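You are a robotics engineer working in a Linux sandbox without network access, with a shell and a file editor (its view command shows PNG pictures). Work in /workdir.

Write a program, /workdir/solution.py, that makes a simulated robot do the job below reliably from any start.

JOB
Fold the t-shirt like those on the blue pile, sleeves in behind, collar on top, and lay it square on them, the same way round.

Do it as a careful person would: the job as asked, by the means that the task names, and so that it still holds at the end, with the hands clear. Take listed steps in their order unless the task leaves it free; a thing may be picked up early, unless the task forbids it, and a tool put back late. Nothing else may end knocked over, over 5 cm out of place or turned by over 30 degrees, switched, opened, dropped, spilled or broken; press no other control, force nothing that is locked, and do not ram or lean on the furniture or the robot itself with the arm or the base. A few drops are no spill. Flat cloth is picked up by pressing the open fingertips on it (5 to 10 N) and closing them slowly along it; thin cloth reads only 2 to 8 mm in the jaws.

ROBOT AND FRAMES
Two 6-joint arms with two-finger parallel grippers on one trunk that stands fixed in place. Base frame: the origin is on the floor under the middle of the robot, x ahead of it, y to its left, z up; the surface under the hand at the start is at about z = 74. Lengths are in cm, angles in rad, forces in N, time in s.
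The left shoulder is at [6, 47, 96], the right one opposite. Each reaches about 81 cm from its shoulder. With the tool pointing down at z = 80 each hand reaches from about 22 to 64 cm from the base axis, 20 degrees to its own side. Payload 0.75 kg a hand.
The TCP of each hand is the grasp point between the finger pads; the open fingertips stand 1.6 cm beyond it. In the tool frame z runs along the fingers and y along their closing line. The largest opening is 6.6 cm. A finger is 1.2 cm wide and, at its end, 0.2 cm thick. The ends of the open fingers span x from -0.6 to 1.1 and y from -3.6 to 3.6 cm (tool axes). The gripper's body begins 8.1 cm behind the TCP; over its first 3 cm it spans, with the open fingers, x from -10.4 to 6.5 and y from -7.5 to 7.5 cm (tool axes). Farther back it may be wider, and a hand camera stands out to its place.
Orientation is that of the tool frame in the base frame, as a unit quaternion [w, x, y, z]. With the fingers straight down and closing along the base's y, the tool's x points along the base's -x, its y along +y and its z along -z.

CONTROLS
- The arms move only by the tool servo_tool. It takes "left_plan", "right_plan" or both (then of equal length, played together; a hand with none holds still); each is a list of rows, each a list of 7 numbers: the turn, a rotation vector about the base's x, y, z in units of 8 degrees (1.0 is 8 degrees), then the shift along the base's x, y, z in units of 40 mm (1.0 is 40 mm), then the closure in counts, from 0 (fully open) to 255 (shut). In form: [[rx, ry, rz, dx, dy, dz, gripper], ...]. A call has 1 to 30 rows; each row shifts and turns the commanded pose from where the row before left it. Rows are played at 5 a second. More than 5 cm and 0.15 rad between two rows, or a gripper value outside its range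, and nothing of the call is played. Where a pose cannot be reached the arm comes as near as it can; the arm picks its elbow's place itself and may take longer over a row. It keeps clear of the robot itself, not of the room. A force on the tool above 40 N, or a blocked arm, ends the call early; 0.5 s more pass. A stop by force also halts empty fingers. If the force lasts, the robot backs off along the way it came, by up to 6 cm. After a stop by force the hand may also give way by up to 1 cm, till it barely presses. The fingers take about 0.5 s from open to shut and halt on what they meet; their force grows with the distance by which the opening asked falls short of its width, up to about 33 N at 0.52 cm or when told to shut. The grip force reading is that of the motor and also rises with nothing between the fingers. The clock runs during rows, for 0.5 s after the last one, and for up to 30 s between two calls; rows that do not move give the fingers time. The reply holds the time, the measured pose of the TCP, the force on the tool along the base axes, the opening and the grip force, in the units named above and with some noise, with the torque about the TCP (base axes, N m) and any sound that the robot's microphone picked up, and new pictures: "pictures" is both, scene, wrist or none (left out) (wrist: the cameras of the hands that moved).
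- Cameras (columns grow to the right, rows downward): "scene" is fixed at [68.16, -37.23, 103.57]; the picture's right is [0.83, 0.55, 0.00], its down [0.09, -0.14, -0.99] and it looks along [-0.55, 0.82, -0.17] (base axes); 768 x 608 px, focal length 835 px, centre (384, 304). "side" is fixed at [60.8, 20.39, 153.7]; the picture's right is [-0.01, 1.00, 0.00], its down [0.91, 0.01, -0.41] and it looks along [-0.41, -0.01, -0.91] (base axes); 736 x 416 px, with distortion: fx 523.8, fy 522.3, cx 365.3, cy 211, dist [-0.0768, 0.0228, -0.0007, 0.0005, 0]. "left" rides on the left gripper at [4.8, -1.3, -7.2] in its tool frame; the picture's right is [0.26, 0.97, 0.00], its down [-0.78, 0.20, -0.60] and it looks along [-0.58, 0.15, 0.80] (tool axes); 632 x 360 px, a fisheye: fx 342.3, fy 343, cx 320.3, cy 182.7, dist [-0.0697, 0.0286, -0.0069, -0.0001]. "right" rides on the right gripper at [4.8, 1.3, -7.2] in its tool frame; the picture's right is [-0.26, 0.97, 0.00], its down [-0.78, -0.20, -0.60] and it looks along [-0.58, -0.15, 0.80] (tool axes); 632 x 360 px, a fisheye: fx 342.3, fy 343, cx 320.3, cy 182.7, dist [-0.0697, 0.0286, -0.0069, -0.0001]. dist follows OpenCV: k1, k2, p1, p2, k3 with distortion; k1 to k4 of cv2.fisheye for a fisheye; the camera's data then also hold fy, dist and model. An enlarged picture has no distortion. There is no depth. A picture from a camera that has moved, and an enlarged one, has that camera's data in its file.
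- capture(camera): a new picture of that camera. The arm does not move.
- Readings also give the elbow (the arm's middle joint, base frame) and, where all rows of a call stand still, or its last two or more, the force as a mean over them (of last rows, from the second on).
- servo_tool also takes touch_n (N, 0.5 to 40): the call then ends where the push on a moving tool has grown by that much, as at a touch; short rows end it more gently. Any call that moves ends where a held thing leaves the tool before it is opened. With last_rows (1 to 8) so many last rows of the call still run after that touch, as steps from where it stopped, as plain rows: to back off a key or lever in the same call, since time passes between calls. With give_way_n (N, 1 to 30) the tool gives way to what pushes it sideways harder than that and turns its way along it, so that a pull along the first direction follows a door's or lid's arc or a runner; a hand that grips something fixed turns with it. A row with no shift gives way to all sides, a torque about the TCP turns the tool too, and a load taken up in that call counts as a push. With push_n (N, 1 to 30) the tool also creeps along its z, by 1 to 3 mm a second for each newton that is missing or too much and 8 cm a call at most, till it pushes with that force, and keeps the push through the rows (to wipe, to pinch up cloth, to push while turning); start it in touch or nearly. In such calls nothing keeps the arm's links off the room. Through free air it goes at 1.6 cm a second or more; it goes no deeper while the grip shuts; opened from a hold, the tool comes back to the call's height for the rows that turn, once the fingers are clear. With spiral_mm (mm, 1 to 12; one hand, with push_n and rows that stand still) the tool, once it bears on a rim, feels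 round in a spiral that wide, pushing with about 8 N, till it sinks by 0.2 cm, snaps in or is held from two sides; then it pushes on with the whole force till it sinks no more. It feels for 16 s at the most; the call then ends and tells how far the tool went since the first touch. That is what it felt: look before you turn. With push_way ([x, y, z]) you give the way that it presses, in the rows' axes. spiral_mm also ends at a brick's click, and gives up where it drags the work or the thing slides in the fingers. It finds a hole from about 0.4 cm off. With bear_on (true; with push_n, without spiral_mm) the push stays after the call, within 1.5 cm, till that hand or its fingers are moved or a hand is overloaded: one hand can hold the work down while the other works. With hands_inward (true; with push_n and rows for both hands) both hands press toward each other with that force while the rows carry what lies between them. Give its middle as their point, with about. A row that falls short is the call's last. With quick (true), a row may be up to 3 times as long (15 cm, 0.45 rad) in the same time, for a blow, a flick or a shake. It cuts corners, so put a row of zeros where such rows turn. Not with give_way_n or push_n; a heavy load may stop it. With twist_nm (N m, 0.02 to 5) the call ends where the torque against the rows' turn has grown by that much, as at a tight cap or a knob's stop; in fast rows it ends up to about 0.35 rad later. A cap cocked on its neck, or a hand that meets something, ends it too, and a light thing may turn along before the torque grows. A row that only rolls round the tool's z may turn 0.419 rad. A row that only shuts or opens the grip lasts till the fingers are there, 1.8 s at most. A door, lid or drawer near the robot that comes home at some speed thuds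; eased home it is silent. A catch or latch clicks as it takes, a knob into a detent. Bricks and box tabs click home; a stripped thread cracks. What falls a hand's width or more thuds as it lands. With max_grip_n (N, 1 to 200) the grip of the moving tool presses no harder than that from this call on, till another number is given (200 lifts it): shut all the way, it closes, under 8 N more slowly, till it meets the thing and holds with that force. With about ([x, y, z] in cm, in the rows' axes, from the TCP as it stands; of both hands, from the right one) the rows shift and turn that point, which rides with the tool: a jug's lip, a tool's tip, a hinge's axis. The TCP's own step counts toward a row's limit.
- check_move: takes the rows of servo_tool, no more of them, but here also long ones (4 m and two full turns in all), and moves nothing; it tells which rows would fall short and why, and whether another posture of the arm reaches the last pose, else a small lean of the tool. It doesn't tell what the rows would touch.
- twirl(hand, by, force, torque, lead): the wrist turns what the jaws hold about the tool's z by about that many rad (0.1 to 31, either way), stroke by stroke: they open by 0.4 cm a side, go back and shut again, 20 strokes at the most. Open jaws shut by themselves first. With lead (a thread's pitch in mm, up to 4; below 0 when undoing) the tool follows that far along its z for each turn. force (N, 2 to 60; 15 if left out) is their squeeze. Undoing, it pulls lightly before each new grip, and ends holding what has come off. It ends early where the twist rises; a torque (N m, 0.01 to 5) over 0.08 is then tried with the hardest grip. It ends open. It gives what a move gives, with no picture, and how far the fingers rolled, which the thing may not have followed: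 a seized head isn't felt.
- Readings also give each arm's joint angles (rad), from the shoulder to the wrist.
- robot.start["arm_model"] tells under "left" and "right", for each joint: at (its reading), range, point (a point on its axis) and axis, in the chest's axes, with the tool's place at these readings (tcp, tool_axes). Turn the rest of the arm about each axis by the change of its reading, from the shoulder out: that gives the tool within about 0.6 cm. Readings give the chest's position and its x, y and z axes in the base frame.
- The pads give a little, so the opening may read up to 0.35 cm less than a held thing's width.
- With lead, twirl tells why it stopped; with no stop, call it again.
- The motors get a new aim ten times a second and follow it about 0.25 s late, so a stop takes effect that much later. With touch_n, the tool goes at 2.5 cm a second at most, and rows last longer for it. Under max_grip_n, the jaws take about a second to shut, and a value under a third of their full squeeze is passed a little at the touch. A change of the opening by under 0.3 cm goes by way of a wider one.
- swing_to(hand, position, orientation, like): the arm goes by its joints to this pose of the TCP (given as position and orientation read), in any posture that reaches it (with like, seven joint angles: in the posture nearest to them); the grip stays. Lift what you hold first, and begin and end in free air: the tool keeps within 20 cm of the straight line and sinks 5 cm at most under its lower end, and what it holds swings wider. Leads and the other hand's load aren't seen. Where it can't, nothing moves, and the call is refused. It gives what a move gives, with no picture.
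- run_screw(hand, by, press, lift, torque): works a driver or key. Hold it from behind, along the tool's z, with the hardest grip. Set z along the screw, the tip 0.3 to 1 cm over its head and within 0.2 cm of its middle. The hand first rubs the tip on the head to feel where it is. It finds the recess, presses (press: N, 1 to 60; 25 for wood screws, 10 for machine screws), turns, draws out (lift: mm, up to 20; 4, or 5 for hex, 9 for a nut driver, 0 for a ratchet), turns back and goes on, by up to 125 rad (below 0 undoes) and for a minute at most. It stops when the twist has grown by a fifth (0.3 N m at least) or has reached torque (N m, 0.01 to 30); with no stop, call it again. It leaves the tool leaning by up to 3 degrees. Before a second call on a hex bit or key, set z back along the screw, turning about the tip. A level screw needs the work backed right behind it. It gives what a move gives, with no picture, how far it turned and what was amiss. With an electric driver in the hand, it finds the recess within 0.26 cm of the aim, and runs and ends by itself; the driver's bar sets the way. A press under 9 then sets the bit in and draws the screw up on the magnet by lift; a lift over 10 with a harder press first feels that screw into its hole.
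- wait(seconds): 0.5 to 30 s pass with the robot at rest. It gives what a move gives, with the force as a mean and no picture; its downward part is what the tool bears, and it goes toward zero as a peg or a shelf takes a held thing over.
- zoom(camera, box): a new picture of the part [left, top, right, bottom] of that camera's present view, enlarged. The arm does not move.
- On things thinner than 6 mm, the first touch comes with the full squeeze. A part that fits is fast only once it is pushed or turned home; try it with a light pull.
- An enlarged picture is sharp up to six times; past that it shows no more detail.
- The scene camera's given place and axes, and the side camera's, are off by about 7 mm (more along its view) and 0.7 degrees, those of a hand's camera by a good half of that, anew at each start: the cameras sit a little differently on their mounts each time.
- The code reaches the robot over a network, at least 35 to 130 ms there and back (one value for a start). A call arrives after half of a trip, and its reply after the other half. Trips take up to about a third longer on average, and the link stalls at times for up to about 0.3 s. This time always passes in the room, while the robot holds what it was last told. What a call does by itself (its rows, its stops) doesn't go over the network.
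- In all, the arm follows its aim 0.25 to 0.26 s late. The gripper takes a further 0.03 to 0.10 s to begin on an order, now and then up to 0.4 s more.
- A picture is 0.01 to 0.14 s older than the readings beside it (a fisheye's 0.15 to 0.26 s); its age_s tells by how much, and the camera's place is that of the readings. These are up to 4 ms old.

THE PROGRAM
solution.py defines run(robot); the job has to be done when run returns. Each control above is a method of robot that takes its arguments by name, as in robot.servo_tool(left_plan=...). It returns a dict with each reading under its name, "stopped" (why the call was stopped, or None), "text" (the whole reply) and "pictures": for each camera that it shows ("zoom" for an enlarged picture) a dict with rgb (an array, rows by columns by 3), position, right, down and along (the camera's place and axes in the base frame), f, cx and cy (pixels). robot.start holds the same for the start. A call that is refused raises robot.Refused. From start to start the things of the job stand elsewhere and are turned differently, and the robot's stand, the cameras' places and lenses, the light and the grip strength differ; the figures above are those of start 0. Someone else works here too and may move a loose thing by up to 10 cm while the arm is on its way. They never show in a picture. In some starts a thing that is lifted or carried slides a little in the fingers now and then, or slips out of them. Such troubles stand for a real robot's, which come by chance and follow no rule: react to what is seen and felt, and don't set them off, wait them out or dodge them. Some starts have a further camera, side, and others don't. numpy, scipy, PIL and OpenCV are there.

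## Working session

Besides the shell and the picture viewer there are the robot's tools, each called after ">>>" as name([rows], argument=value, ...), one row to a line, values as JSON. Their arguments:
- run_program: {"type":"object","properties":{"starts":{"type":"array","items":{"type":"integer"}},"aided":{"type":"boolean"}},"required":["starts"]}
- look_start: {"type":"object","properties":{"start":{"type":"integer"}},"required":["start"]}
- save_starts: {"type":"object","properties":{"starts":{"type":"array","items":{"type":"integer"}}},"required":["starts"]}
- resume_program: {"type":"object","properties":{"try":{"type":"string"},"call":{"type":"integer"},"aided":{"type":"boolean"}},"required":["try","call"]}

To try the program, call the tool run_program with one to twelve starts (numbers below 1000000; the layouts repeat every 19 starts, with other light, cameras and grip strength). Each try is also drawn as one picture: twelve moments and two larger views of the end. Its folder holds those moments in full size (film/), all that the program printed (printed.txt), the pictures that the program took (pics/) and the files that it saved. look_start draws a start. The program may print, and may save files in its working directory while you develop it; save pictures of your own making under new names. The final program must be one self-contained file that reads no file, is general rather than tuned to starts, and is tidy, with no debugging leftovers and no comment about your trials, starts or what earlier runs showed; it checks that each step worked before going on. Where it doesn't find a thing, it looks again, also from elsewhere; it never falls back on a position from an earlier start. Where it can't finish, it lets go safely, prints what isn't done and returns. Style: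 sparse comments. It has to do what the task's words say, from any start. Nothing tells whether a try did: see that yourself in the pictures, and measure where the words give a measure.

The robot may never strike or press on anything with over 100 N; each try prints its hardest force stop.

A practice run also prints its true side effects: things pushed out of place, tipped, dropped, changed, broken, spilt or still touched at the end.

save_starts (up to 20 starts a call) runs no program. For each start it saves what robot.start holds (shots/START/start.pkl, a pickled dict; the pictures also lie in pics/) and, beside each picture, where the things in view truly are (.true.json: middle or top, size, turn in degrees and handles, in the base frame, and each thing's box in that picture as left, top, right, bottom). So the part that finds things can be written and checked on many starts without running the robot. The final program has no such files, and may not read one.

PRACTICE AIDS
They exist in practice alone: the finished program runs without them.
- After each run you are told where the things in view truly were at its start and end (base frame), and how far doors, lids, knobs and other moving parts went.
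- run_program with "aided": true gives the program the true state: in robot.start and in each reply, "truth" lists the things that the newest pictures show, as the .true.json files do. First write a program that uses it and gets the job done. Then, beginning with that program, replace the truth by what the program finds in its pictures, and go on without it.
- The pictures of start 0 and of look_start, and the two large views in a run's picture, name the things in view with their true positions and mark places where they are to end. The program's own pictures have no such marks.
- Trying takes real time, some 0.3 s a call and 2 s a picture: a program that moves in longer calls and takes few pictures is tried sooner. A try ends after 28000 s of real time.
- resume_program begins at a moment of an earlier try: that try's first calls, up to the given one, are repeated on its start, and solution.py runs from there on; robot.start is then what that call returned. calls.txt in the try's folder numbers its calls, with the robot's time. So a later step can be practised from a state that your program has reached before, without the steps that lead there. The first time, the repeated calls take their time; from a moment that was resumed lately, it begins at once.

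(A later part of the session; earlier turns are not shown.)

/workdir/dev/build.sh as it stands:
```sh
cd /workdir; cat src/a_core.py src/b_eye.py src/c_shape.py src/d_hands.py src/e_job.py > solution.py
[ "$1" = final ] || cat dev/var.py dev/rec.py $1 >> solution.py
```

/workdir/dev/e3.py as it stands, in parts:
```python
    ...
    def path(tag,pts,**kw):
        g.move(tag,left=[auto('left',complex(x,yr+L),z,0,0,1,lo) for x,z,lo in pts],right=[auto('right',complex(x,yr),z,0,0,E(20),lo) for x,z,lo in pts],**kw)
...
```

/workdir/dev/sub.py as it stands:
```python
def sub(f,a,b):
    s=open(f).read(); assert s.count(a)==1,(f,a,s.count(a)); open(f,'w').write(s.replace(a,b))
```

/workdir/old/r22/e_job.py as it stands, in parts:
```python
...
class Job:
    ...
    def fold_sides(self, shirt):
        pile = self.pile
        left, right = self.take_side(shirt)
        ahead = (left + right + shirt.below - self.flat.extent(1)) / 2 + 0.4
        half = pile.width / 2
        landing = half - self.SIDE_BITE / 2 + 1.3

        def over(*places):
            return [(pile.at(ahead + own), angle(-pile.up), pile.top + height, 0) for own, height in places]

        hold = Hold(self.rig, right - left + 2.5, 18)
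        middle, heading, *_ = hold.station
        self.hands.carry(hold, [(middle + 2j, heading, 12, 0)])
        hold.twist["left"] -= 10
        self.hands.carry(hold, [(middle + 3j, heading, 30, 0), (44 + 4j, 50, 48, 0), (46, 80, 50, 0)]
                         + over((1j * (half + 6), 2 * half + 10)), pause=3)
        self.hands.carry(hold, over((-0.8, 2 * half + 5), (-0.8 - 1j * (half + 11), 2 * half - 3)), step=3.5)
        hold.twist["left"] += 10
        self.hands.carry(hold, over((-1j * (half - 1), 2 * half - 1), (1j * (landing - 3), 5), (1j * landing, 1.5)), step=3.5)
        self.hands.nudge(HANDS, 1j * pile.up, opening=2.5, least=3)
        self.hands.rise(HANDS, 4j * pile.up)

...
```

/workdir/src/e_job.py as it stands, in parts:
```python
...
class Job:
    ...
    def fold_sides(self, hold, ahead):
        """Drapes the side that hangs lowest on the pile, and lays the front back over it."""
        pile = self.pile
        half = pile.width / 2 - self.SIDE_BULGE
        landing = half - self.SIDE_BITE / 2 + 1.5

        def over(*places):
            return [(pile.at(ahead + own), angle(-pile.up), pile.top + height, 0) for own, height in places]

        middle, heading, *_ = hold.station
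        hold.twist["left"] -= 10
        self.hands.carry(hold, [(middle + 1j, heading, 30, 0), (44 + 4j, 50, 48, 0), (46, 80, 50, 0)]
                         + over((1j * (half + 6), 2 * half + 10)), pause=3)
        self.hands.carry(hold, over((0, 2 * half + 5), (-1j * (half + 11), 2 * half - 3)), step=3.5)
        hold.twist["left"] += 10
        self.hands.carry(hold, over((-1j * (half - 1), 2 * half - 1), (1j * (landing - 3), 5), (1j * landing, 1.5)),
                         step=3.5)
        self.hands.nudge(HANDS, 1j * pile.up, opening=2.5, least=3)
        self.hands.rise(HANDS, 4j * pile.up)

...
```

```bash
cd /workdir && python - <<'E'
import sys
sys.path.insert(0,'dev')
from sub import sub
sub('src/e_job.py','landing = half - self.SIDE_BITE / 2 + 1.5','landing = half - self.SIDE_BITE / 2 + 1.3')
E
sh dev/build.sh final && python -c "import solution" && cat src/a_core.py src/b_eye.py
```

```text
"""Fold the t-shirt and lay it on the blue pile.

Points on the table are complex numbers x + iy in cm; angles are in degrees.
A pose is [x, y, z of the fingertips, yaw, lean x, lean y, opening].
"""
import contextlib
import itertools

import cv2
import numpy as np
from scipy import ndimage
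from scipy.spatial.transform import Rotation as Rot

HANDS = ("left", "right")
OTHER = {"left": "right", "right": "left"}
TABLE = 74.0
OPEN = 6.6
TIP = 1.6
DOWN = Rot.from_matrix(np.diag([-1.0, 1.0, -1.0]))
UP = np.array([0.0, 0.0, 1.0])


class Trouble(Exception):
    pass


def way(angle):
    return np.exp(1j * np.radians(angle))


def angle(c):
    return np.degrees(np.angle(c))


def unit(c):
    return c / abs(c)


def dot(a, b):
    return (a * np.conj(b)).real


def flat(p):
    return complex(p[0], p[1])


def patch(low, high):
    return np.add.outer(np.linspace(low.real, high.real, 7), 1j * np.linspace(low.imag, high.imag, 7)).ravel()


def raised(at, height):
    return np.stack([at.real, at.imag, np.full(at.shape, TABLE + height)], -1)


def pose(at, height, yaw, lean=0j, opening=0.0):
    return np.array([at.real, at.imag, TABLE + height, yaw, lean.real, lean.imag, opening])


def shifted(q, by=0j, up=0.0, opening=None):
    q = q + [by.real, by.imag, up, 0, 0, 0, 0]
    if opening is not None:
        q[6] = opening
    return q


def attitude(q):
    lean = Rot.from_rotvec(np.stack([q[..., 5], -q[..., 4], 0 * q[..., 4]], -1), degrees=True)
    return lean * Rot.from_rotvec(q[..., 3:4] * UP, degrees=True) * DOWN


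def pose_of(tip, turn, yaw_near, opening):
    z = turn.apply(UP)
    lean = unit(flat(z) + 1e-9) * np.degrees(np.arccos(np.clip(-z[2], -1, 1)))
    q = pose(flat(tip), tip[2] - TABLE, yaw_near, lean, opening)
    q[3] -= (attitude(q).inv() * turn).as_rotvec(degrees=True)[2]
    return q


class Arm:
    """Geometry of one arm, and the fitted difference between its readings and its true pose."""

    SPREAD = np.repeat([2.5, 0.3, 0.25, 0.4, 0.35], [6, 6, 3, 3, 3])
    BODY = np.array([(-10.4, 0, -9.7), (6.5, 0, -9.7), (0, 7.5, -9.7), (0, -7.5, -9.7)])

    def __init__(self, start, hand):
        model = start["arm_model"][hand]
        points = np.array(model["point"])
        self.shoulder = points[1] + start["chest position"]
        self.foot = flat(self.shoulder)
        self.upper = np.linalg.norm(points[3] - points[1])
        self.fore = np.linalg.norm(points[5] - points[3])
        self.hand = np.linalg.norm(model["tcp"] - points[5]) + TIP
        self.errors = np.zeros(len(self.SPREAD))

    def links(self, q):
        tool = attitude(q).as_matrix()
        wrist = q[:3] - self.hand * tool[:, 2]
        d = wrist - self.shoulder
        span = np.linalg.norm(d)
        bend = (self.upper ** 2 + span ** 2 - self.fore ** 2) / (2 * self.upper * span)
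        stoop = np.arctan2(abs(flat(d)), d[2]) - np.arccos(min(bend, 1.0))
        out = unit(flat(d)) * np.sin(stoop)
        elbow = self.shoulder + self.upper * np.array([out.real, out.imag, np.cos(stoop)])
        fore = (wrist - elbow) / np.linalg.norm(wrist - elbow)
        across = np.array([-d[1], d[0], 0]) / abs(flat(d))
        hinge = np.cross(fore, tool[:, 2])
        axes = np.array([UP, across, across, fore, hinge / np.linalg.norm(hinge), tool[:, 2]])
        return elbow, wrist, axes, tool

    def balls(self, q):
        """Centres and radii that cover the forearm and the gripper."""
        elbow, wrist, _, tool = self.links(q)
        gripper = q[:3] + np.array([(0, 0, -4), (0, 0, -11), (0, 0, -17), (-9, 0, -14)]) @ tool.T
        return zip(np.vstack([np.linspace(elbow, wrist, 8), gripper]), [6] * 9 + [9, 7, 6])

    def reaches(self, q):
        elbow, wrist, axes, tool = self.links(q)
        return (np.linalg.norm(wrist - self.shoulder) < self.upper + self.fore - 0.9 - (q[2] - TABLE) / 50
                and elbow[2] > self.shoulder[2] + 5.2
                and -0.5 < axes[3] @ axes[5] < 0.975
                and axes[4] @ axes[1] > 0.2
                and axes[4] @ tool[:, 1] > -0.985
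                and max(q[2], TABLE) + (self.BODY @ tool[2]).min() > TABLE + 1.2)

    def leaning(self, at, height, yaw, opening=0.0, toward=None, least=0.0, most=100.0, bias=0j):
        """The most upright command that brings the fingertips to the point."""
        toward = unit(at - self.foot) if toward is None else toward
        yaw = np.clip(yaw, *(angle(at - self.foot) + np.array([-161, 161])))
        for lean in np.arange(least, most, 3.0):
            q = pose(at, height, yaw, bias + toward * lean, opening)
            if self.reaches(q) and self.reaches(self.aimed(q)):
                return self.aimed(q)
        raise Trouble("a place that is needed lies out of reach")

    def eased(self, q):
        """The command, leaning further out if it has to."""
        out = unit(flat(q) - self.foot)
        more = (q + [0, 0, 0, 0, lean * out.real, lean * out.imag, 0] for lean in range(0, 40, 2))
        return next(filter(self.reaches, more), q)

    def level(self, at, height, yaw, opening, least=0.0):
        """Like leaning, with both fingertips at one height and room to press; the yaw yields as far as it must."""
        outward = angle(at - self.foot)
        for most in (32, 38, 47):
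            for turn in np.linspace(yaw, outward + 160 * round((yaw - outward) / 200), 12):
                with contextlib.suppress(Trouble):
                    toward = way(turn) * np.sign(dot(way(turn), at - self.foot))
                    return shifted(self.leaning(at, height - 1.5, turn, opening, toward, least, most), up=1.5)
        raise Trouble("a place that is needed lies out of reach")

    def error_basis(self, q):
        """Maps the error terms to a turn (degrees) about the fingertips and a shift (cm)."""
        elbow, wrist, axes, tool = self.links(q)
        pivots = np.array([self.shoulder, self.shoulder, elbow, wrist, wrist, wrist])
        basis = np.zeros((6, len(self.SPREAD)))
        basis[:3, :6] = basis[:3, 6:12] = axes.T
        basis[3:, 6:12] = np.radians(np.cross(axes, q[:3] - pivots)).T
        basis[3:, 12:15] = np.eye(3)
        basis[:3, 15:18] = basis[3:, 18:] = tool
        return basis

    def aimed(self, q):
        """What to ask for so that the fingers truly get to q."""
        error = self.error_basis(q)[:, :15] @ self.errors[:15]
        return pose_of(q[:3] - error[3:], Rot.from_rotvec(-error[:3], degrees=True) * attitude(q), q[3], q[6])


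class Rig:
    """Moves the hands through absolute poses."""

    def __init__(self, robot):
        self.robot = robot
        self.reply = robot.start
        self.arm = {h: Arm(robot.start, h) for h in HANDS}
        self.goal = {h: np.zeros(7) for h in HANDS}
        self.goal = {h: self.read(h) for h in HANDS}
        for q in self.goal.values():
            q[3:6] *= np.abs(q[3:6]).max() > 3

    def read(self, hand):
        w, *xyz = self.reply[hand + "_orientation"]
        turn = Rot.from_quat([*xyz, w])
        tip = self.reply[hand + "_position"] + turn.apply(TIP * UP)
        return pose_of(tip, turn, self.goal[hand][3], self.reply[hand + "_opening"])

    def force(self, hand):
        return np.array(self.reply.get(hand + "_mean force") or self.reply[hand + "_contact_force"])

    @staticmethod
    def rows(track):
        turns = attitude(track)
        return np.c_[(turns[1:] * turns[:-1].inv()).as_rotvec(degrees=True) / 8,
                     np.diff(track[:, :3] - turns.apply(TIP * UP), axis=0) / 4,
                     np.clip(255 * (1 - track[1:, 6] / OPEN), 0, 255)]

    def tracks(self, paths, step, twist, least, pause):
        tracks = {h: self.goal[h][None] for h in paths}
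        for stops in zip(*(np.atleast_2d(p) for p in paths.values())):
            count = least
            while True:
                legs = {h: np.linspace(tracks[h][-1], q, count + 1) for h, q in zip(paths, stops)}
                rows = np.vstack([self.rows(leg) for leg in legs.values()])
                excess = max(np.linalg.norm(rows[:, :3], axis=1).max() * 8 / twist,
                             np.linalg.norm(rows[:, 3:6], axis=1).max() * 4 / step)
                if excess <= 1:
                    break
                count = max(count + 1, int(count * excess))
            tracks = {h: np.vstack([tracks[h], legs[h][1:]]) for h in paths}
        return {h: np.vstack([t] + [t[-1]] * pause) for h, t in tracks.items()}

    def move(self, paths, step=4.5, least=1, pause=0, **options):
        """Plays the paths together; False if the robot ended the move early."""
        if step > 5:
            options["quick"] = True
        tracks = self.tracks(paths, step, 18 if step > 5 else 8.4, least, pause)
        for first in range(0, len(next(iter(tracks.values()))) - 1, 30):
            parts = {h: t[first:first + 31] for h, t in tracks.items()}
            self.reply = self.robot.servo_tool(**{h + "_plan": self.rows(t).tolist() for h, t in parts.items()},
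                                               **options)
            if self.reply["stopped"] or "out of reach" in self.reply["text"]:
                for h, t in parts.items():
                    self.resume_from(h, t)
                return False
            self.goal.update({h: t[-1] for h, t in parts.items()})
        return True

    def resume_from(self, hand, track):
        fine = np.vstack([np.linspace(a, b, 8) for a, b in zip(track, track[1:])])
        now = self.read(hand)
        gap = np.linalg.norm(fine[:, :3] - now[:3], axis=1) + 15 * (attitude(fine) * attitude(now).inv()).magnitude()
        self.goal[hand] = fine[(gap + np.abs(fine[:, 6] - now[6]) / 5).argmin()]
        if gap.min() > 1.8:
            self.goal[hand][:6] = self.read(hand)[:6]

    def go(self, paths, **options):
        """Like move, but goes on past a row that fell short, and gives up at a stop."""
        paths = {h: np.atleast_2d(p) for h, p in paths.items()}
        while all(map(len, paths.values())) and not self.move(paths, **options):
            if self.reply["stopped"]:
                raise Trouble("a move was stopped: " + self.reply["stopped"])
            passed = sum(np.linalg.norm(p[:, :3] - self.goal[h][:3], axis=1) for h, p in paths.items()).argmin()
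            paths = {h: p[passed + 1:] for h, p in paths.items()}


class Grid:
    """A top view of the table."""

    def __init__(self, low=8 - 76j, high=90 + 66j, scale=5):
        self.low, self.scale = low, scale
        self.cells = np.add.outer(np.arange(low.real, high.real, 1 / scale),
                                  np.arange(low.imag, high.imag, 1 / scale) * 1j)

    def place(self, pixels):
        pixels = np.reshape(pixels, (-1, 2))
        return self.low + (pixels[:, 1] + 1j * pixels[:, 0]) / self.scale

    def value(self, image, at):
        at = (np.asarray(at) - self.low) * self.scale
        return image[np.clip(np.rint(at.real).astype(int), 0, image.shape[0] - 1),
                     np.clip(np.rint(at.imag).astype(int), 0, image.shape[1] - 1)]


GRID = Grid()


def disc(size):
    return cv2.getStructuringElement(cv2.MORPH_ELLIPSE, (size, size))


class View:
    """One picture of a hand's fisheye camera, taken with open fingers."""

    FINGERS = ([(-20, 238), (205, 138), (236, 165), (212, 370), (-20, 370)],
               [(422, 84), (660, 108), (660, 370), (508, 370), (422, 135)])

    def __init__(self, picture, hand, arms, poses):
        self.picture, self.hand, self.arm = picture, hand, arms[hand]
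        self.pose, self.tip = poses[hand], poses[hand][:3]
        self.basis = self.arm.error_basis(poses[hand])
        self.own_error = np.zeros(6)
        self.settle()
        self.clear = np.ones(picture["rgb"].shape[:2], np.uint8)
        for finger in self.FINGERS:
            finger = np.array(finger)
            if hand == "left":
                finger[:, 0] = 2 * picture["cx"] - finger[:, 0]
            cv2.fillPoly(self.clear, [finger], 0)
            cv2.polylines(self.clear, [finger], True, 0, 19)
        for centre, radius in arms[OTHER[hand]].balls(poses[OTHER[hand]]):
            u, v = self.pixels(centre)
            size = picture["f"] * radius / np.linalg.norm(centre - self.place)
            cv2.circle(self.clear, (int(u), int(v)), int(1.15 * size) + 9, 0, -1)

    def settle(self):
        error = self.basis @ self.arm.errors + self.own_error
        turn = Rot.from_rotvec(error[:3], degrees=True)
        self.axes = turn.apply([self.picture[k] for k in ("right", "down", "along")])
        self.place = self.tip + turn.apply(self.picture["position"] - self.tip) + error[3:]

    def bent(self, theta):
        k, t2 = self.picture["dist"].tolist(), theta * theta
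        return theta * (1 + t2 * (k[0] + t2 * (k[1] + t2 * (k[2] + t2 * k[3]))))

    def pixels(self, points):
        p = self.picture
        x, y, z = np.moveaxis(((points - self.place) @ self.axes.T).astype(np.float32), -1, 0)
        r = np.sqrt(x * x + y * y) + 1e-6
        theta = np.arctan2(r, z)
        gain = self.bent(theta) / r
        return np.where(theta < 1.1, p["f"] * x * gain + p["cx"] - 0.5, -5000), p["fy"] * y * gain + p["cy"] - 0.5

    def from_above(self, height):
        """The picture laid on the level plane at that height, and where it is of use."""
        u, v = self.pixels(raised(GRID.cells, height))
        u, v = u.astype(np.float32), v.astype(np.float32)
        steep = np.abs(GRID.cells - flat(self.place)) < 1.6 * (self.place[2] - TABLE - height)
        return (cv2.remap(self.picture["rgb"], u, v, cv2.INTER_CUBIC, borderMode=cv2.BORDER_REPLICATE),
                (cv2.remap(self.clear, u, v, cv2.INTER_NEAREST) > 0) & steep)

    def moved(self, arms, poses):
        """The view that this camera would have with the hands in those poses."""
        turn = attitude(poses[self.hand]) * attitude(self.pose).inv()
        axes = {k: turn.apply(self.picture[k]) for k in ("right", "down", "along")}
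        place = poses[self.hand][:3] + turn.apply(self.picture["position"] - self.tip)
        return View({**self.picture, **axes, "position": place}, self.hand, arms, poses)

    def worth(self, at, height):
        """How well each point is seen: 0 if hidden, and most from straight above."""
        u, v = (np.float32(p)[None] for p in self.pixels(raised(at, height)))
        slant = np.abs(at - flat(self.place)) / (self.place[2] - TABLE - height)
        return cv2.remap(self.clear, u, v, cv2.INTER_NEAREST)[0] * np.maximum(1.5 - slant, 0)

    def rays(self, at, height):
        return (raised(at, height) - self.place) @ self.axes.T

    def hits(self, rays, height):
        """Where the rays meet the plane, their slope, and how that changes with the view's six errors."""
        d = rays @ self.axes
        slope = d[:, :2] / d[:, 2:]
        points = self.place + d / d[:, 2:] * (TABLE + height - self.place[2])[:, None]
        motion = np.concatenate([np.radians(np.cross(np.eye(3), (points - self.tip)[:, None])),
                                 np.broadcast_to(np.eye(3), (len(d), 3, 3))], 1)
        change = motion[:, :, :2] - motion[:, :, 2:] * slope[:, None]
        return points[:, :2], slope, change.transpose(0, 2, 1)


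def blueness(rgb):
    rgb = cv2.GaussianBlur(rgb.astype(np.float32), (0, 0), 0.8)
    return (rgb[..., 2] - rgb[..., 0]) / (rgb[..., 2] + rgb[..., 0] + 8)


BLUE = 0.14


def texture(rgb, seen):
    grey = np.log(rgb.astype(np.float32).mean(-1) + 5)
    both = np.dstack([grey, blueness(rgb)]) * seen[..., None]
    weight = seen.astype(np.float32)

    def smooth(sigma):
        return cv2.GaussianBlur(both, (0, 0), sigma) / (cv2.GaussianBlur(weight, (0, 0), sigma)[..., None] + 1e-4)

    return (smooth(0.8) - smooth(5)) * weight[..., None]


def near_cloth(rgb, seen, margin):
    cloth = cv2.morphologyEx(((blueness(rgb) > BLUE) & seen).astype(np.uint8), cv2.MORPH_OPEN, disc(5))
    inside = cv2.erode(seen.astype(np.uint8), np.ones((margin, margin)), borderValue=0)
    return cv2.dilate(cloth, np.ones((13, 13))) & inside


def rough_matches(views):
    """Pairs of views with the table points that look alike in both, however far off the views are."""
    sift = cv2.SIFT_create(400, contrastThreshold=0.012)
    found = []
    for view in views:
        rgb, seen = view.from_above(0.4)
        keys, marks = sift.detectAndCompute(np.ascontiguousarray(rgb[..., 0]), near_cloth(rgb, seen, 9))
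        found.append((GRID.place([k.pt for k in keys]), way(np.array([k.angle for k in keys])), marks))
    for (i, (a, turn_a, marks_a)), (j, (b, turn_b, marks_b)) in itertools.combinations(enumerate(found), 2):
        if min(len(a), len(b)) < 5:
            continue
        cost = (marks_a ** 2).sum(1)[:, None] + (marks_b ** 2).sum(1) - 2 * marks_a @ marks_b.T
        cost[(np.abs(a[:, None] - b) > 18) | (dot(turn_a[:, None], turn_b) < 0.85)] = 3e5
        two = np.partition(cost, 1, axis=1)
        good = (two[:, 0] < 0.6 * two[:, 1]) & (two[:, 0] < 9e4)
        a, b = a[good], b[cost.argmin(1)[good]]
        agree = (np.abs((a - b)[:, None] - (a - b)) < 0.5 + 0.25 * np.abs(a[:, None] - a)).sum(1)
        good = (agree >= 5) & (agree > 0.6 * len(a))
        if good.sum() >= 4:
            yield i, j, a[good], b[good]


def fine_matches(views, half=11, search=9):
    found = []
    for view in views:
        rgb, seen = view.from_above(0.4)
        image, usable = texture(rgb, seen), near_cloth(rgb, seen, 2 * half + 3)
        edge = half + search + 1
        usable[:edge] = usable[-edge:] = usable[:, :edge] = usable[:, -edge:] = 0
        corners = cv2.goodFeaturesToTrack(image[..., 0] - image[..., 1], 70, 0.004, 12, mask=usable, blockSize=9)
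        found.append((image, usable, [] if corners is None else corners.reshape(-1, 2).astype(int)))
    for (i, (first, _, corners)), (j, (second, usable, _)) in itertools.combinations(enumerate(found), 2):
        pairs = []
        for u, v in corners:
            if not usable[v, u]:
                continue
            wide = half + search
            score = cv2.matchTemplate(second[v - wide:v + wide + 1, u - wide:u + wide + 1],
                                      first[v - half:v + half + 1, u - half:u + half + 1], cv2.TM_CCOEFF_NORMED)
            _, best, _, (x, y) = cv2.minMaxLoc(score)
            if best < 0.75 or min(x, y) == 0 or max(x, y) == 2 * search:
                continue
            s = score[y - 1:y + 2, x - 1:x + 2]
            mixed = (s[0, 2] + s[2, 0] - s[0, 0] - s[2, 2]) / 4
            curve = np.array([[2 * best - s[1, 0] - s[1, 2], mixed], [mixed, 2 * best - s[0, 1] - s[2, 1]]])
            if np.linalg.eigvalsh(curve)[0] > 0.015:
                peak = np.linalg.solve(curve, [(s[1, 2] - s[1, 0]) / 2, (s[2, 1] - s[0, 1]) / 2])
                pairs.append([(u, v), peak + (u + x - search, v + y - search)])
        if len(pairs) >= 3:
            pairs = np.array(pairs)
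            yield i, j, GRID.place(pairs[:, 0]), GRID.place(pairs[:, 1])


def adjust(views, matches, heights):
    """Robust least squares on the arms' and the views' errors, so that matched rays meet."""
    count = len(Arm.SPREAD)
    spread = np.r_[Arm.SPREAD, Arm.SPREAD, np.tile(np.repeat([0.25, 0.12], 3), len(views))]
    x = np.concatenate([next(v.arm.errors for v in views if v.hand == h) for h in HANDS] + [v.own_error for v in views])
    lifts = []
    for n, view in enumerate(views):
        lift = np.zeros((6, len(x)))
        lift[:, 2 * count + 6 * n:][:, :6] = np.eye(6)
        lift[:, count * HANDS.index(view.hand):][:, :count] = view.basis
        lifts.append(lift)
    pairs = [(i, j, views[i].rays(a, 0.4), views[j].rays(b, 0.4), *heights((a + b) / 2)) for i, j, a, b in matches]
    miss = np.array([np.inf])
    for noise in (3, 1.5, 0.7, 0.35, 0.2, 0.12, 0.1, 0.1):
        normal, slope, misses = np.diag(spread ** -2.0), x / spread ** 2, []
        for i, j, rays_a, rays_b, height, doubt in pairs:
            (a, slant_a, move_a), (b, slant_b, move_b) = views[i].hits(rays_a, height), views[j].hits(rays_b, height)
            parallax = (slant_a - slant_b) * doubt[:, None]
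            weight = np.linalg.inv(noise ** 2 * np.eye(2) + parallax[:, :, None] * parallax[:, None])
            size = np.einsum("ni,nij,nj->n", a - b, weight, a - b)
            weight /= (1 + size / 2)[:, None, None]
            move, lift = np.concatenate([move_a, -move_b], 2), np.vstack([lifts[i], lifts[j]])
            weighted = (weight @ move).reshape(-1, 12)
            normal += lift.T @ (weighted.T @ move.reshape(-1, 12)) @ lift
            slope += lift.T @ (weighted.T @ (a - b).ravel())
            misses.append(np.sqrt(size) * noise)
        x = x - np.linalg.solve(normal, slope)
        for n, view in enumerate(views):
            view.arm.errors = x[count * HANDS.index(view.hand):][:count]
            view.own_error = x[2 * count + 6 * n:][:6]
            view.settle()
        miss = np.concatenate(misses + [[np.inf]])
    return int((miss < 0.2).sum())


class Map:
    """The views merged into one top view."""

    def __init__(self, views, height=0.5):
        total, weights = 0, 1e-20
        for view in views:
            rgb, seen = view.from_above(height)
            slant = np.abs(GRID.cells - flat(view.place)) / (view.place[2] - TABLE)
            inside = np.minimum(cv2.distanceTransform(seen.astype(np.uint8), cv2.DIST_L2, 3) / 12, 1)
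            weight = (inside ** 3 / (1 + slant ** 2) ** 10).astype(np.float32)
            total, weights = total + rgb * weight[..., None], weights + weight
        self.rgb = total / weights[..., None]
        self.seen = weights > 1e-15
        self.blue = cv2.morphologyEx((blueness(self.rgb) > BLUE).astype(np.uint8), cv2.MORPH_OPEN, disc(3))

    def blobs(self):
        labels, _ = ndimage.label(ndimage.binary_fill_holes(self.blue))
        areas = np.bincount(labels.ravel())[1:] / GRID.scale ** 2
        return [labels == n + 1 for n in np.argsort(-areas) if areas[n] > 300]


def calibrate(views):
    """Fits the errors of the arms to the views. Returns how many matches then agree."""

    def anywhere(at):
        return np.full(len(at), 0.4), np.full(len(at), 1.5)

    adjust(views, rough_matches(views), anywhere)
    top = Map(views)
    blobs = top.blobs()
    if not blobs:
        return 0
    shirt = cv2.dilate(blobs[0].astype(np.uint8), disc(15))
    printed = cv2.dilate((blobs[0] & (top.blue == 0)).astype(np.uint8), disc(9))

    def heights(at):
        return np.full(len(at), 0.35), np.where(GRID.value(printed, at), 0.2, np.where(GRID.value(shirt, at), 1.0, 30))

    return adjust(views, fine_matches(views), heights)
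```

```bash
cd /workdir && cat src/c_shape.py src/d_hands.py
```

```text
class Garment:
    """A blue patch with a print. Its own coordinates run from the emblem toward the collar (real) and leftward."""

    PRINT, SEARCH = (Grid(-reach * (1 + 1j), reach * (1 + 1j)).cells for reach in (11, 30))

    def __init__(self, top, blob, guess=None):
        self.top, self.cells = top, GRID.cells[blob]
        inner = cv2.erode(blob.astype(np.uint8), disc(11)) > 0
        tint, light = blueness(top.rgb), top.rgb[..., 0]
        pale = np.clip(1 - tint / np.median(tint[blob]), 0, 1) * inner * (light > 1.2 * np.median(light[blob]))
        self.plain = inner & (cv2.dilate((pale > 0.4).astype(np.uint8), disc(9)) == 0)
        self.emblem, self.up = self.match_print(pale, *guess) if guess else self.read_print(pale > 0.4)
        self.origin = self.emblem
        self.print = GRID.value(pale, self.at(self.PRINT))

    @staticmethod
    def read_print(ink):
        """The emblem is the largest mark, and a line of words runs below it."""
        labels = ndimage.label(cv2.dilate(ink.astype(np.uint8), disc(5)))[0] * ink
        if labels.max() < 2:
            raise Trouble("the print of a shirt is not to be seen")
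        largest = labels == np.bincount(labels[ink]).argmax()
        emblem = GRID.cells[largest].mean()
        words = GRID.cells[ink & ~largest & (np.abs(GRID.cells - emblem) < 14)]
        if len(words) < 25 or largest.sum() < 150:
            raise Trouble("the print of a shirt is not to be seen")
        up = 1j * np.sqrt(unit(((words - words.mean()) ** 2).sum()))
        return emblem, up * np.sign(dot(up, emblem - words.mean()))

    def match_print(self, pale, pattern, emblem, up):
        """Finds a known print near the place and the direction that are expected."""
        pattern = np.float32((pattern - pattern.mean()) / (pattern.var() * pattern.size))
        found = []
        for turned in up * way(np.arange(-36, 37, 1.5)):
            around = np.float32(GRID.value(pale, emblem + self.SEARCH * turned))
            score = cv2.matchTemplate(around, pattern, cv2.TM_CCORR)
            peak = np.unravel_index(score.argmax(), score.shape)
            found.append((score[peak], emblem + (self.SEARCH[peak] - self.PRINT[0, 0]) * turned, turned))
        score, emblem, up = np.mean(sorted(found, key=lambda f: f[0])[-2:], 0)
        if score.real < 0.4:
            raise Trouble("the print of a shirt is not to be seen")
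        return emblem, unit(up)

    def at(self, own):
        return self.origin + own * self.up

    def own(self, at):
        return (at - self.origin) / self.up

    def rim(self, start, toward):
        """The last cloth on a line, in own coordinates."""
        p = (self.own(self.cells) - start) / toward
        return start + toward * p.real[np.abs(p.imag) < 0.4].max(initial=-99)

    def extent(self, toward):
        return np.quantile(dot(self.own(self.cells), toward), 0.9995)

    def collar(self, side):
        """The point where the collar meets the shoulder."""
        own = self.own(self.cells)
        own = own[np.abs(dot(own, side) - 8.5) < 5]
        if own.real.max(initial=0) < 15:
            raise Trouble("the collar is not to be seen")
        return own[dot(own, 1 + 0.1 * side).argsort()[-12:]].mean()

    def shoulder(self, side, out):
        """The shoulder's edge, that far to the side of the collar."""
        return self.rim(1j * self.collar(side).imag + out * side, 1)

    def creases(self):
        grey = cv2.GaussianBlur(np.log(self.top.rgb.mean(-1) + 5), (0, 0), 1.2)
        labels, _ = ndimage.label((np.hypot(*np.gradient(grey)) > 0.035) & self.plain, np.ones((3, 3)))
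        return self.own(GRID.cells[(labels > 0) & (np.bincount(labels.ravel()) >= 30)[labels]])

    def flap_tip(self, side):
        """The innermost corner of a sleeve that lies over the chest, or None."""
        edges = self.creases()
        edges = edges[(np.abs(edges.real - 3) < 9) & (np.abs(dot(edges, side) - 8) < 8)]
        if len(edges) < 100:
            return None
        return edges[dot(edges, side) < np.quantile(dot(edges, side), 0.03) + 3.8].mean()

    def squared(self):
        """Puts the origin in the middle of the outline."""
        stations = np.linspace(-self.extent(-1) + 4, self.extent(1) - 8, 15)
        left, right = (np.median([self.rim(a, side).imag for a in stations]) for side in (1j, -1j))
        self.length, self.width = self.extent(1) + self.extent(-1), left - right
        self.origin = self.at(complex(self.extent(1) - self.length / 2, (left + right) / 2))
        return self

    def halved(self):
        """For a shirt folded across: lays the axis through the collar, and notes how the fold runs to it."""
        neck = self.at((self.collar(1j) + self.collar(-1j)) / 2)
        self.up = unit(neck - self.emblem)
        fold = np.array([self.rim(1j * left, -1) for left in range(-14, 15, 2)])
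        self.skew, self.below = np.median(angle((fold[7:] - fold[:-7]) / 1j)), -np.median(fold.real)
        self.up *= way(self.skew / 2)
        self.origin = neck - abs(neck - self.emblem) * self.up
        return self


class Eye:
    """Looks with the hand cameras. A stand is (bearing, distance, height, roll, lean) from the shoulder."""

    TOUR = [((-38, 42, 30, 0, 0), (45, 42, 30, 0, 0)),
            ((-22, 52, 26, -75, 10), (32, 52, 26, 75, 10)),
            ((-20, 58, 32, -150, 30), (42, 58, 32, 150, 30)),
            ((-42, 50, 28, 75, 10), (52, 40, 28, -60, 15))]
    SURVEY = [((-45, 48, 44, 150, 25), (25, 32, 44, -150, 20)),
              ((-35, 28, 44, 150, 25), (45, 48, 44, -150, 25)),
              ((-10, 52, 44, 140, 30), (25, 58, 44, -150, 40)),
              ((-30, 58, 44, 140, 40), (-5, 46, 44, -150, 30))]
    GLANCES = (range(-18, 19, 6), range(26, 60, 4), (34, 44), (-150, -100, 100, 150), (22, 38))

    def __init__(self, rig):
        self.rig = rig
        self.views, self.latest = [], {}

    def stand(self, hand, bearing, distance, height, roll, lean):
        out = way(bearing)
        return pose(self.rig.arm[hand].foot + distance * out, height, bearing + roll, lean * out, OPEN)

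    def shoot(self, goals):
        if not self.rig.move(goals, step=8, pause=2):
            self.rig.move({h: self.rig.goal[h] for h in goals}, pause=2)
        poses = {h: self.rig.read(h) for h in HANDS}
        for h in goals:
            self.latest[h] = View(self.rig.robot.capture(camera=h)["pictures"][h], h, self.rig.arm, poses)
        return [self.latest[h] for h in goals]

    def visit(self, stands, aside):
        change = np.array([4, -3, 0, 0, 0]) * aside
        goals = [{h: self.stand(h, *(s + change)) for h, s in zip(HANDS, pair)} for pair in stands]
        return [view for pair in goals for view in self.shoot(pair)]

    def learn(self):
        """Fits the errors of the arms to views of the shirt from many sides."""
        for aside in range(3):
            close, self.views = self.visit(self.TOUR, aside), self.visit(self.SURVEY, aside)
            if calibrate(close + self.views) > 60:
                return
        raise Trouble("no shirt is to be seen")

    def glance(self, hand, places, height):
        """One hand takes as few pictures as show all the places."""
        arms, other = self.rig.arm, self.rig.read(OTHER[hand])
        bearing, balls = angle(places.mean() - arms[hand].foot), list(arms[OTHER[hand]].balls(other))
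        stands = [self.stand(hand, bearing + turn, *rest) for turn, *rest in itertools.product(*self.GLANCES)]
        stands = [q for q in stands if abs(flat(q) - places.mean()) < 30 and arms[hand].reaches(q)
                  and all(np.linalg.norm(q[:3] + 8 * UP - centre) > radius + 16 for centre, radius in balls)]
        if not stands:
            raise Trouble("there is no room to look")
        worth = np.array([self.latest[hand].moved(arms, {hand: q, OTHER[hand]: other}).worth(places, height)
                          for q in stands])
        self.views, best = [], np.zeros(len(places))
        while not self.views or len(self.views) < 3 and worth[:, best == 0].any():
            rolls = np.abs([q[3] - self.rig.goal[hand][3] for q in stands])
            n = (np.maximum(worth, best).mean(1) - rolls / 6000).argmax()
            best = np.maximum(worth[n], best)
            self.views += self.shoot({hand: stands[n]})

    def find(self, read, hand=None, places=None, height=0.5):
        """Looks with one hand at the places, or with both at the table, and again from elsewhere if reading fails."""
        for aside in range(3):
            if hand:
                self.glance(hand, places + 0.4 * aside * (places - places.mean()), height)
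            else:
                self.views = self.visit(self.SURVEY, aside)
            with contextlib.suppress(Trouble):
                return read()
        return read()

    def garment(self, low, high, within=True, guess=None):
        """The largest printed patch, whose edge rises from low to high."""
        top = Map(self.views, high)
        top.blue &= within
        foot = ndimage.binary_fill_holes(Map(self.views, low).blue) if high > low else True
        for blob in top.blobs():
            with contextlib.suppress(Trouble):
                return Garment(top, blob & foot, guess)
        raise Trouble("no shirt is to be seen")


class Hands:
    """Pinches cloth, carries it and lets it go."""

    def __init__(self, rig):
        self.rig = rig

    def beside(self, hand, by=0j, up=0.0, opening=None):
        return self.rig.arm[hand].eased(shifted(self.rig.goal[hand], by, up, opening))

    def nudge(self, hands, by=0j, up=0.0, opening=None, **options):
        self.rig.move({h: self.beside(h, by, up, opening) for h in hands}, **options)

    def above(self, hand, q, height):
        at = flat(q) - min(height / 4, 4) * unit(flat(q) - self.rig.arm[hand].foot) * (q[0] > 33)
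        return self.rig.arm[hand].leaning(at, height, q[3], q[6], least=0.7 * abs(flat(q[4:])))

    def approach(self, poses, gap):
        self.rig.go({h: self.above(h, q, 24) for h, q in poses.items()}, step=7)
        self.rig.go({h: [self.rig.arm[h].eased(shifted(q, up=up)) for up in (gap + 2, gap)] for h, q in poses.items()})

    def settle(self, poses):
        """Moves to the poses, allowing for how far the hands now trail their commands."""
        lag = {h: np.r_[self.rig.read(h)[:3] - self.rig.goal[h][:3], 0, 0, 0, 0] for h in poses}
        self.rig.move({h: q - lag[h] for h, q in poses.items()}, step=2)

    def press(self, poses, force):
        self.approach(poses, 3.5)
        idle = {h: self.rig.force(h)[2] for h in poses}
        self.settle({h: shifted(q, up=-force / 14) for h, q in poses.items()})
        for _ in range(3):
            lack = {h: force - self.rig.force(h)[2] + idle[h] for h in poses}
            deeper = {h: shifted(self.rig.goal[h], up=-min(n / 9, 0.8))
                      for h, n in lack.items() if n > 0.3 * force + 0.5}
            if not deeper:
                break
            self.rig.move(deeper)

    def on_cloth(self, hand, at, yaw, opening, height=0.2, least=0.0):
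        q = self.rig.arm[hand].level(at, height, yaw, opening, least)
        return shifted(q, up=0.9 * np.sin(np.radians(abs(flat(q[4:])))))

    def shut(self, hands):
        poses = {h: self.beside(h, up=-0.1, opening=0) for h in hands}
        if not self.rig.move(poses, least=5, pause=1):
            self.rig.move(poses, least=3, pause=1)

    def held(self, hand):
        return self.rig.reply[hand + "_opening"]

    def pinch(self, poses, force, thickness, inward):
        """A hand that gets too little tries again, deeper and a step inward. Returns how far each has stepped."""
        self.press(poses, force)
        self.shut(poses)
        stepped = dict.fromkeys(poses, 0j)
        for _ in range(2):
            thin = [h for h in poses if self.held(h) < thickness]
            if thin:
                self.rig.move({h: [shifted(self.rig.goal[h], share * inward[h], up, min(poses[h][6] + 0.6, OPEN))
                                   for share, up in ((0, 2), (1, 3), (1, -0.5))] for h in thin}, least=2)
                self.shut(thin)
                stepped.update({h: stepped[h] + inward[h] for h in thin})
        if min(map(self.held, poses)) < thickness / 2:
            raise Trouble("the fingers did not catch the shirt")
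        return stepped

    def drag(self, hand, shift, height=1.5):
        """Draws the cloth along the table, yielding to the arm's side as far as it must. Returns the shift made."""
        arm, start = self.rig.arm[hand], self.rig.goal[hand]
        for made in shift + 1j * np.sign(arm.foot.imag) * np.arange(0, 15, 0.5):
            try:
                q = arm.leaning(flat(start) + made, height, start[3], most=43)
            except Trouble:
                continue
            self.rig.go({hand: q}, step=3)
            self.check_hold([hand])
            return made
        return 0j

    def feel_table(self, hand, q):
        """By how much the command has to be raised for the fingertips to hover just over the table."""
        self.approach({hand: q}, 3.5)
        self.settle({hand: shifted(q, up=1)})
        idle = self.rig.force(hand)[2]
        for _ in range(8):
            self.nudge([hand], up=-0.25)
            if self.rig.force(hand)[2] > idle + 4:
                break
        return np.clip(self.rig.goal[hand][2] + 0.65 - q[2], -0.5, 0.4)

    def glide(self, hand, path):
        """Pushes along the table, rising a little on the way outward, where friction would jam the arm."""
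        floor, foot = self.feel_table(hand, path[0]), self.rig.arm[hand].foot
        outward = np.maximum(np.diff([abs(flat(q) - foot) for q in path], prepend=np.inf), 0).cumsum()
        path = [shifted(q, up=floor + min(out / 12, 0.3 + out / 50)) for q, out in zip(path, outward)]
        with contextlib.suppress(Trouble):
            self.rig.go({hand: [shifted(path[0], up=1.5)] + path}, step=2)

    def check_hold(self, hands):
        if min(map(self.held, hands)) < 0.05:
            raise Trouble("the shirt slipped out of a hand")

    def rise(self, hands, by=0j):
        self.rig.move({h: [self.beside(h, by, 4), self.above(h, shifted(self.rig.goal[h], by), 22)] for h in hands})

    def let_go(self):
        """Lowers whatever is held, opens the fingers and lifts them clear."""
        busy = {h: q for h, q in self.rig.goal.items() if q[6] < 1 or q[2] < TABLE + 15}
        high = {h: self.rig.arm[h].leaning(flat(q), 12, q[3]) for h, q in busy.items() if q[2] > TABLE + 15}
        if high:
            self.rig.move(high, step=3)
        if busy:
            self.nudge(busy, up=1, opening=4, least=3)
            self.rise(busy)

    def bar(self, hold, middle, heading, height, tilt):
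        """Both hands' commands for a station, which is drawn in a little if an arm falls short of it."""
        for _ in range(8):
            poses = []
            try:
                for hand, side in zip(HANDS, (0.5, -0.5)):
                    arm, at = self.rig.arm[hand], middle + side * hold.span * way(heading)
                    poses.append(arm.leaning(at, height + side * tilt, heading + hold.twist[hand],
                                             least=min(height / 2, 18),
                                             bias=hold.shy * (hand == "right") * way(heading)))
                return poses
            except Trouble:
                middle += unit(arm.foot - at) * np.sign(abs(arm.foot - at) - 30)
        raise Trouble("a place that is needed lies out of reach")

    def carry(self, hold, stations, **options):
        """Both hands go through the stations as if joined by a bar.

        A station is the bar's middle, its heading from right to left, its height, and its rise toward the left.
        """
        path = []
        for station in np.array(stations, complex):
            count = int(np.linalg.norm(np.abs(station - hold.station) * [1, 0.3, 1, 1]) / 12) + 2
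            path += [self.bar(hold, s[0], *s[1:].real) for s in np.linspace(hold.station, station, count)[1:]]
            hold.station = station
        self.rig.go(dict(zip(HANDS, zip(*path))), **options)
        self.check_hold(HANDS)

    def lift(self, hold, by, height):
        """Raises what both hands have pinched, and lays it back if one of them loses it."""
        back = {h: shifted(q, up=1.5) for h, q in self.rig.goal.items()}
        middle, heading, *_ = hold.station
        try:
            self.carry(hold, [(middle + by, heading, height, 0)])
        except Trouble:
            self.rig.move(back, step=3)
            raise
        return hold


class Hold:
    """How the hands stand while they hold the shirt taut. The right one leans back from the left by shy."""

    def __init__(self, rig, span, shy=0.0):
        left, right = (flat(rig.read(h)) for h in HANDS)
        heading = 90 + angle((left - right) / 1j)
        self.span, self.shy = span, shy
        self.station = np.array([(left + right) / 2, heading, 0.5, 0])
        self.twist = {h: rig.goal[h][3] - heading for h in HANDS}
```

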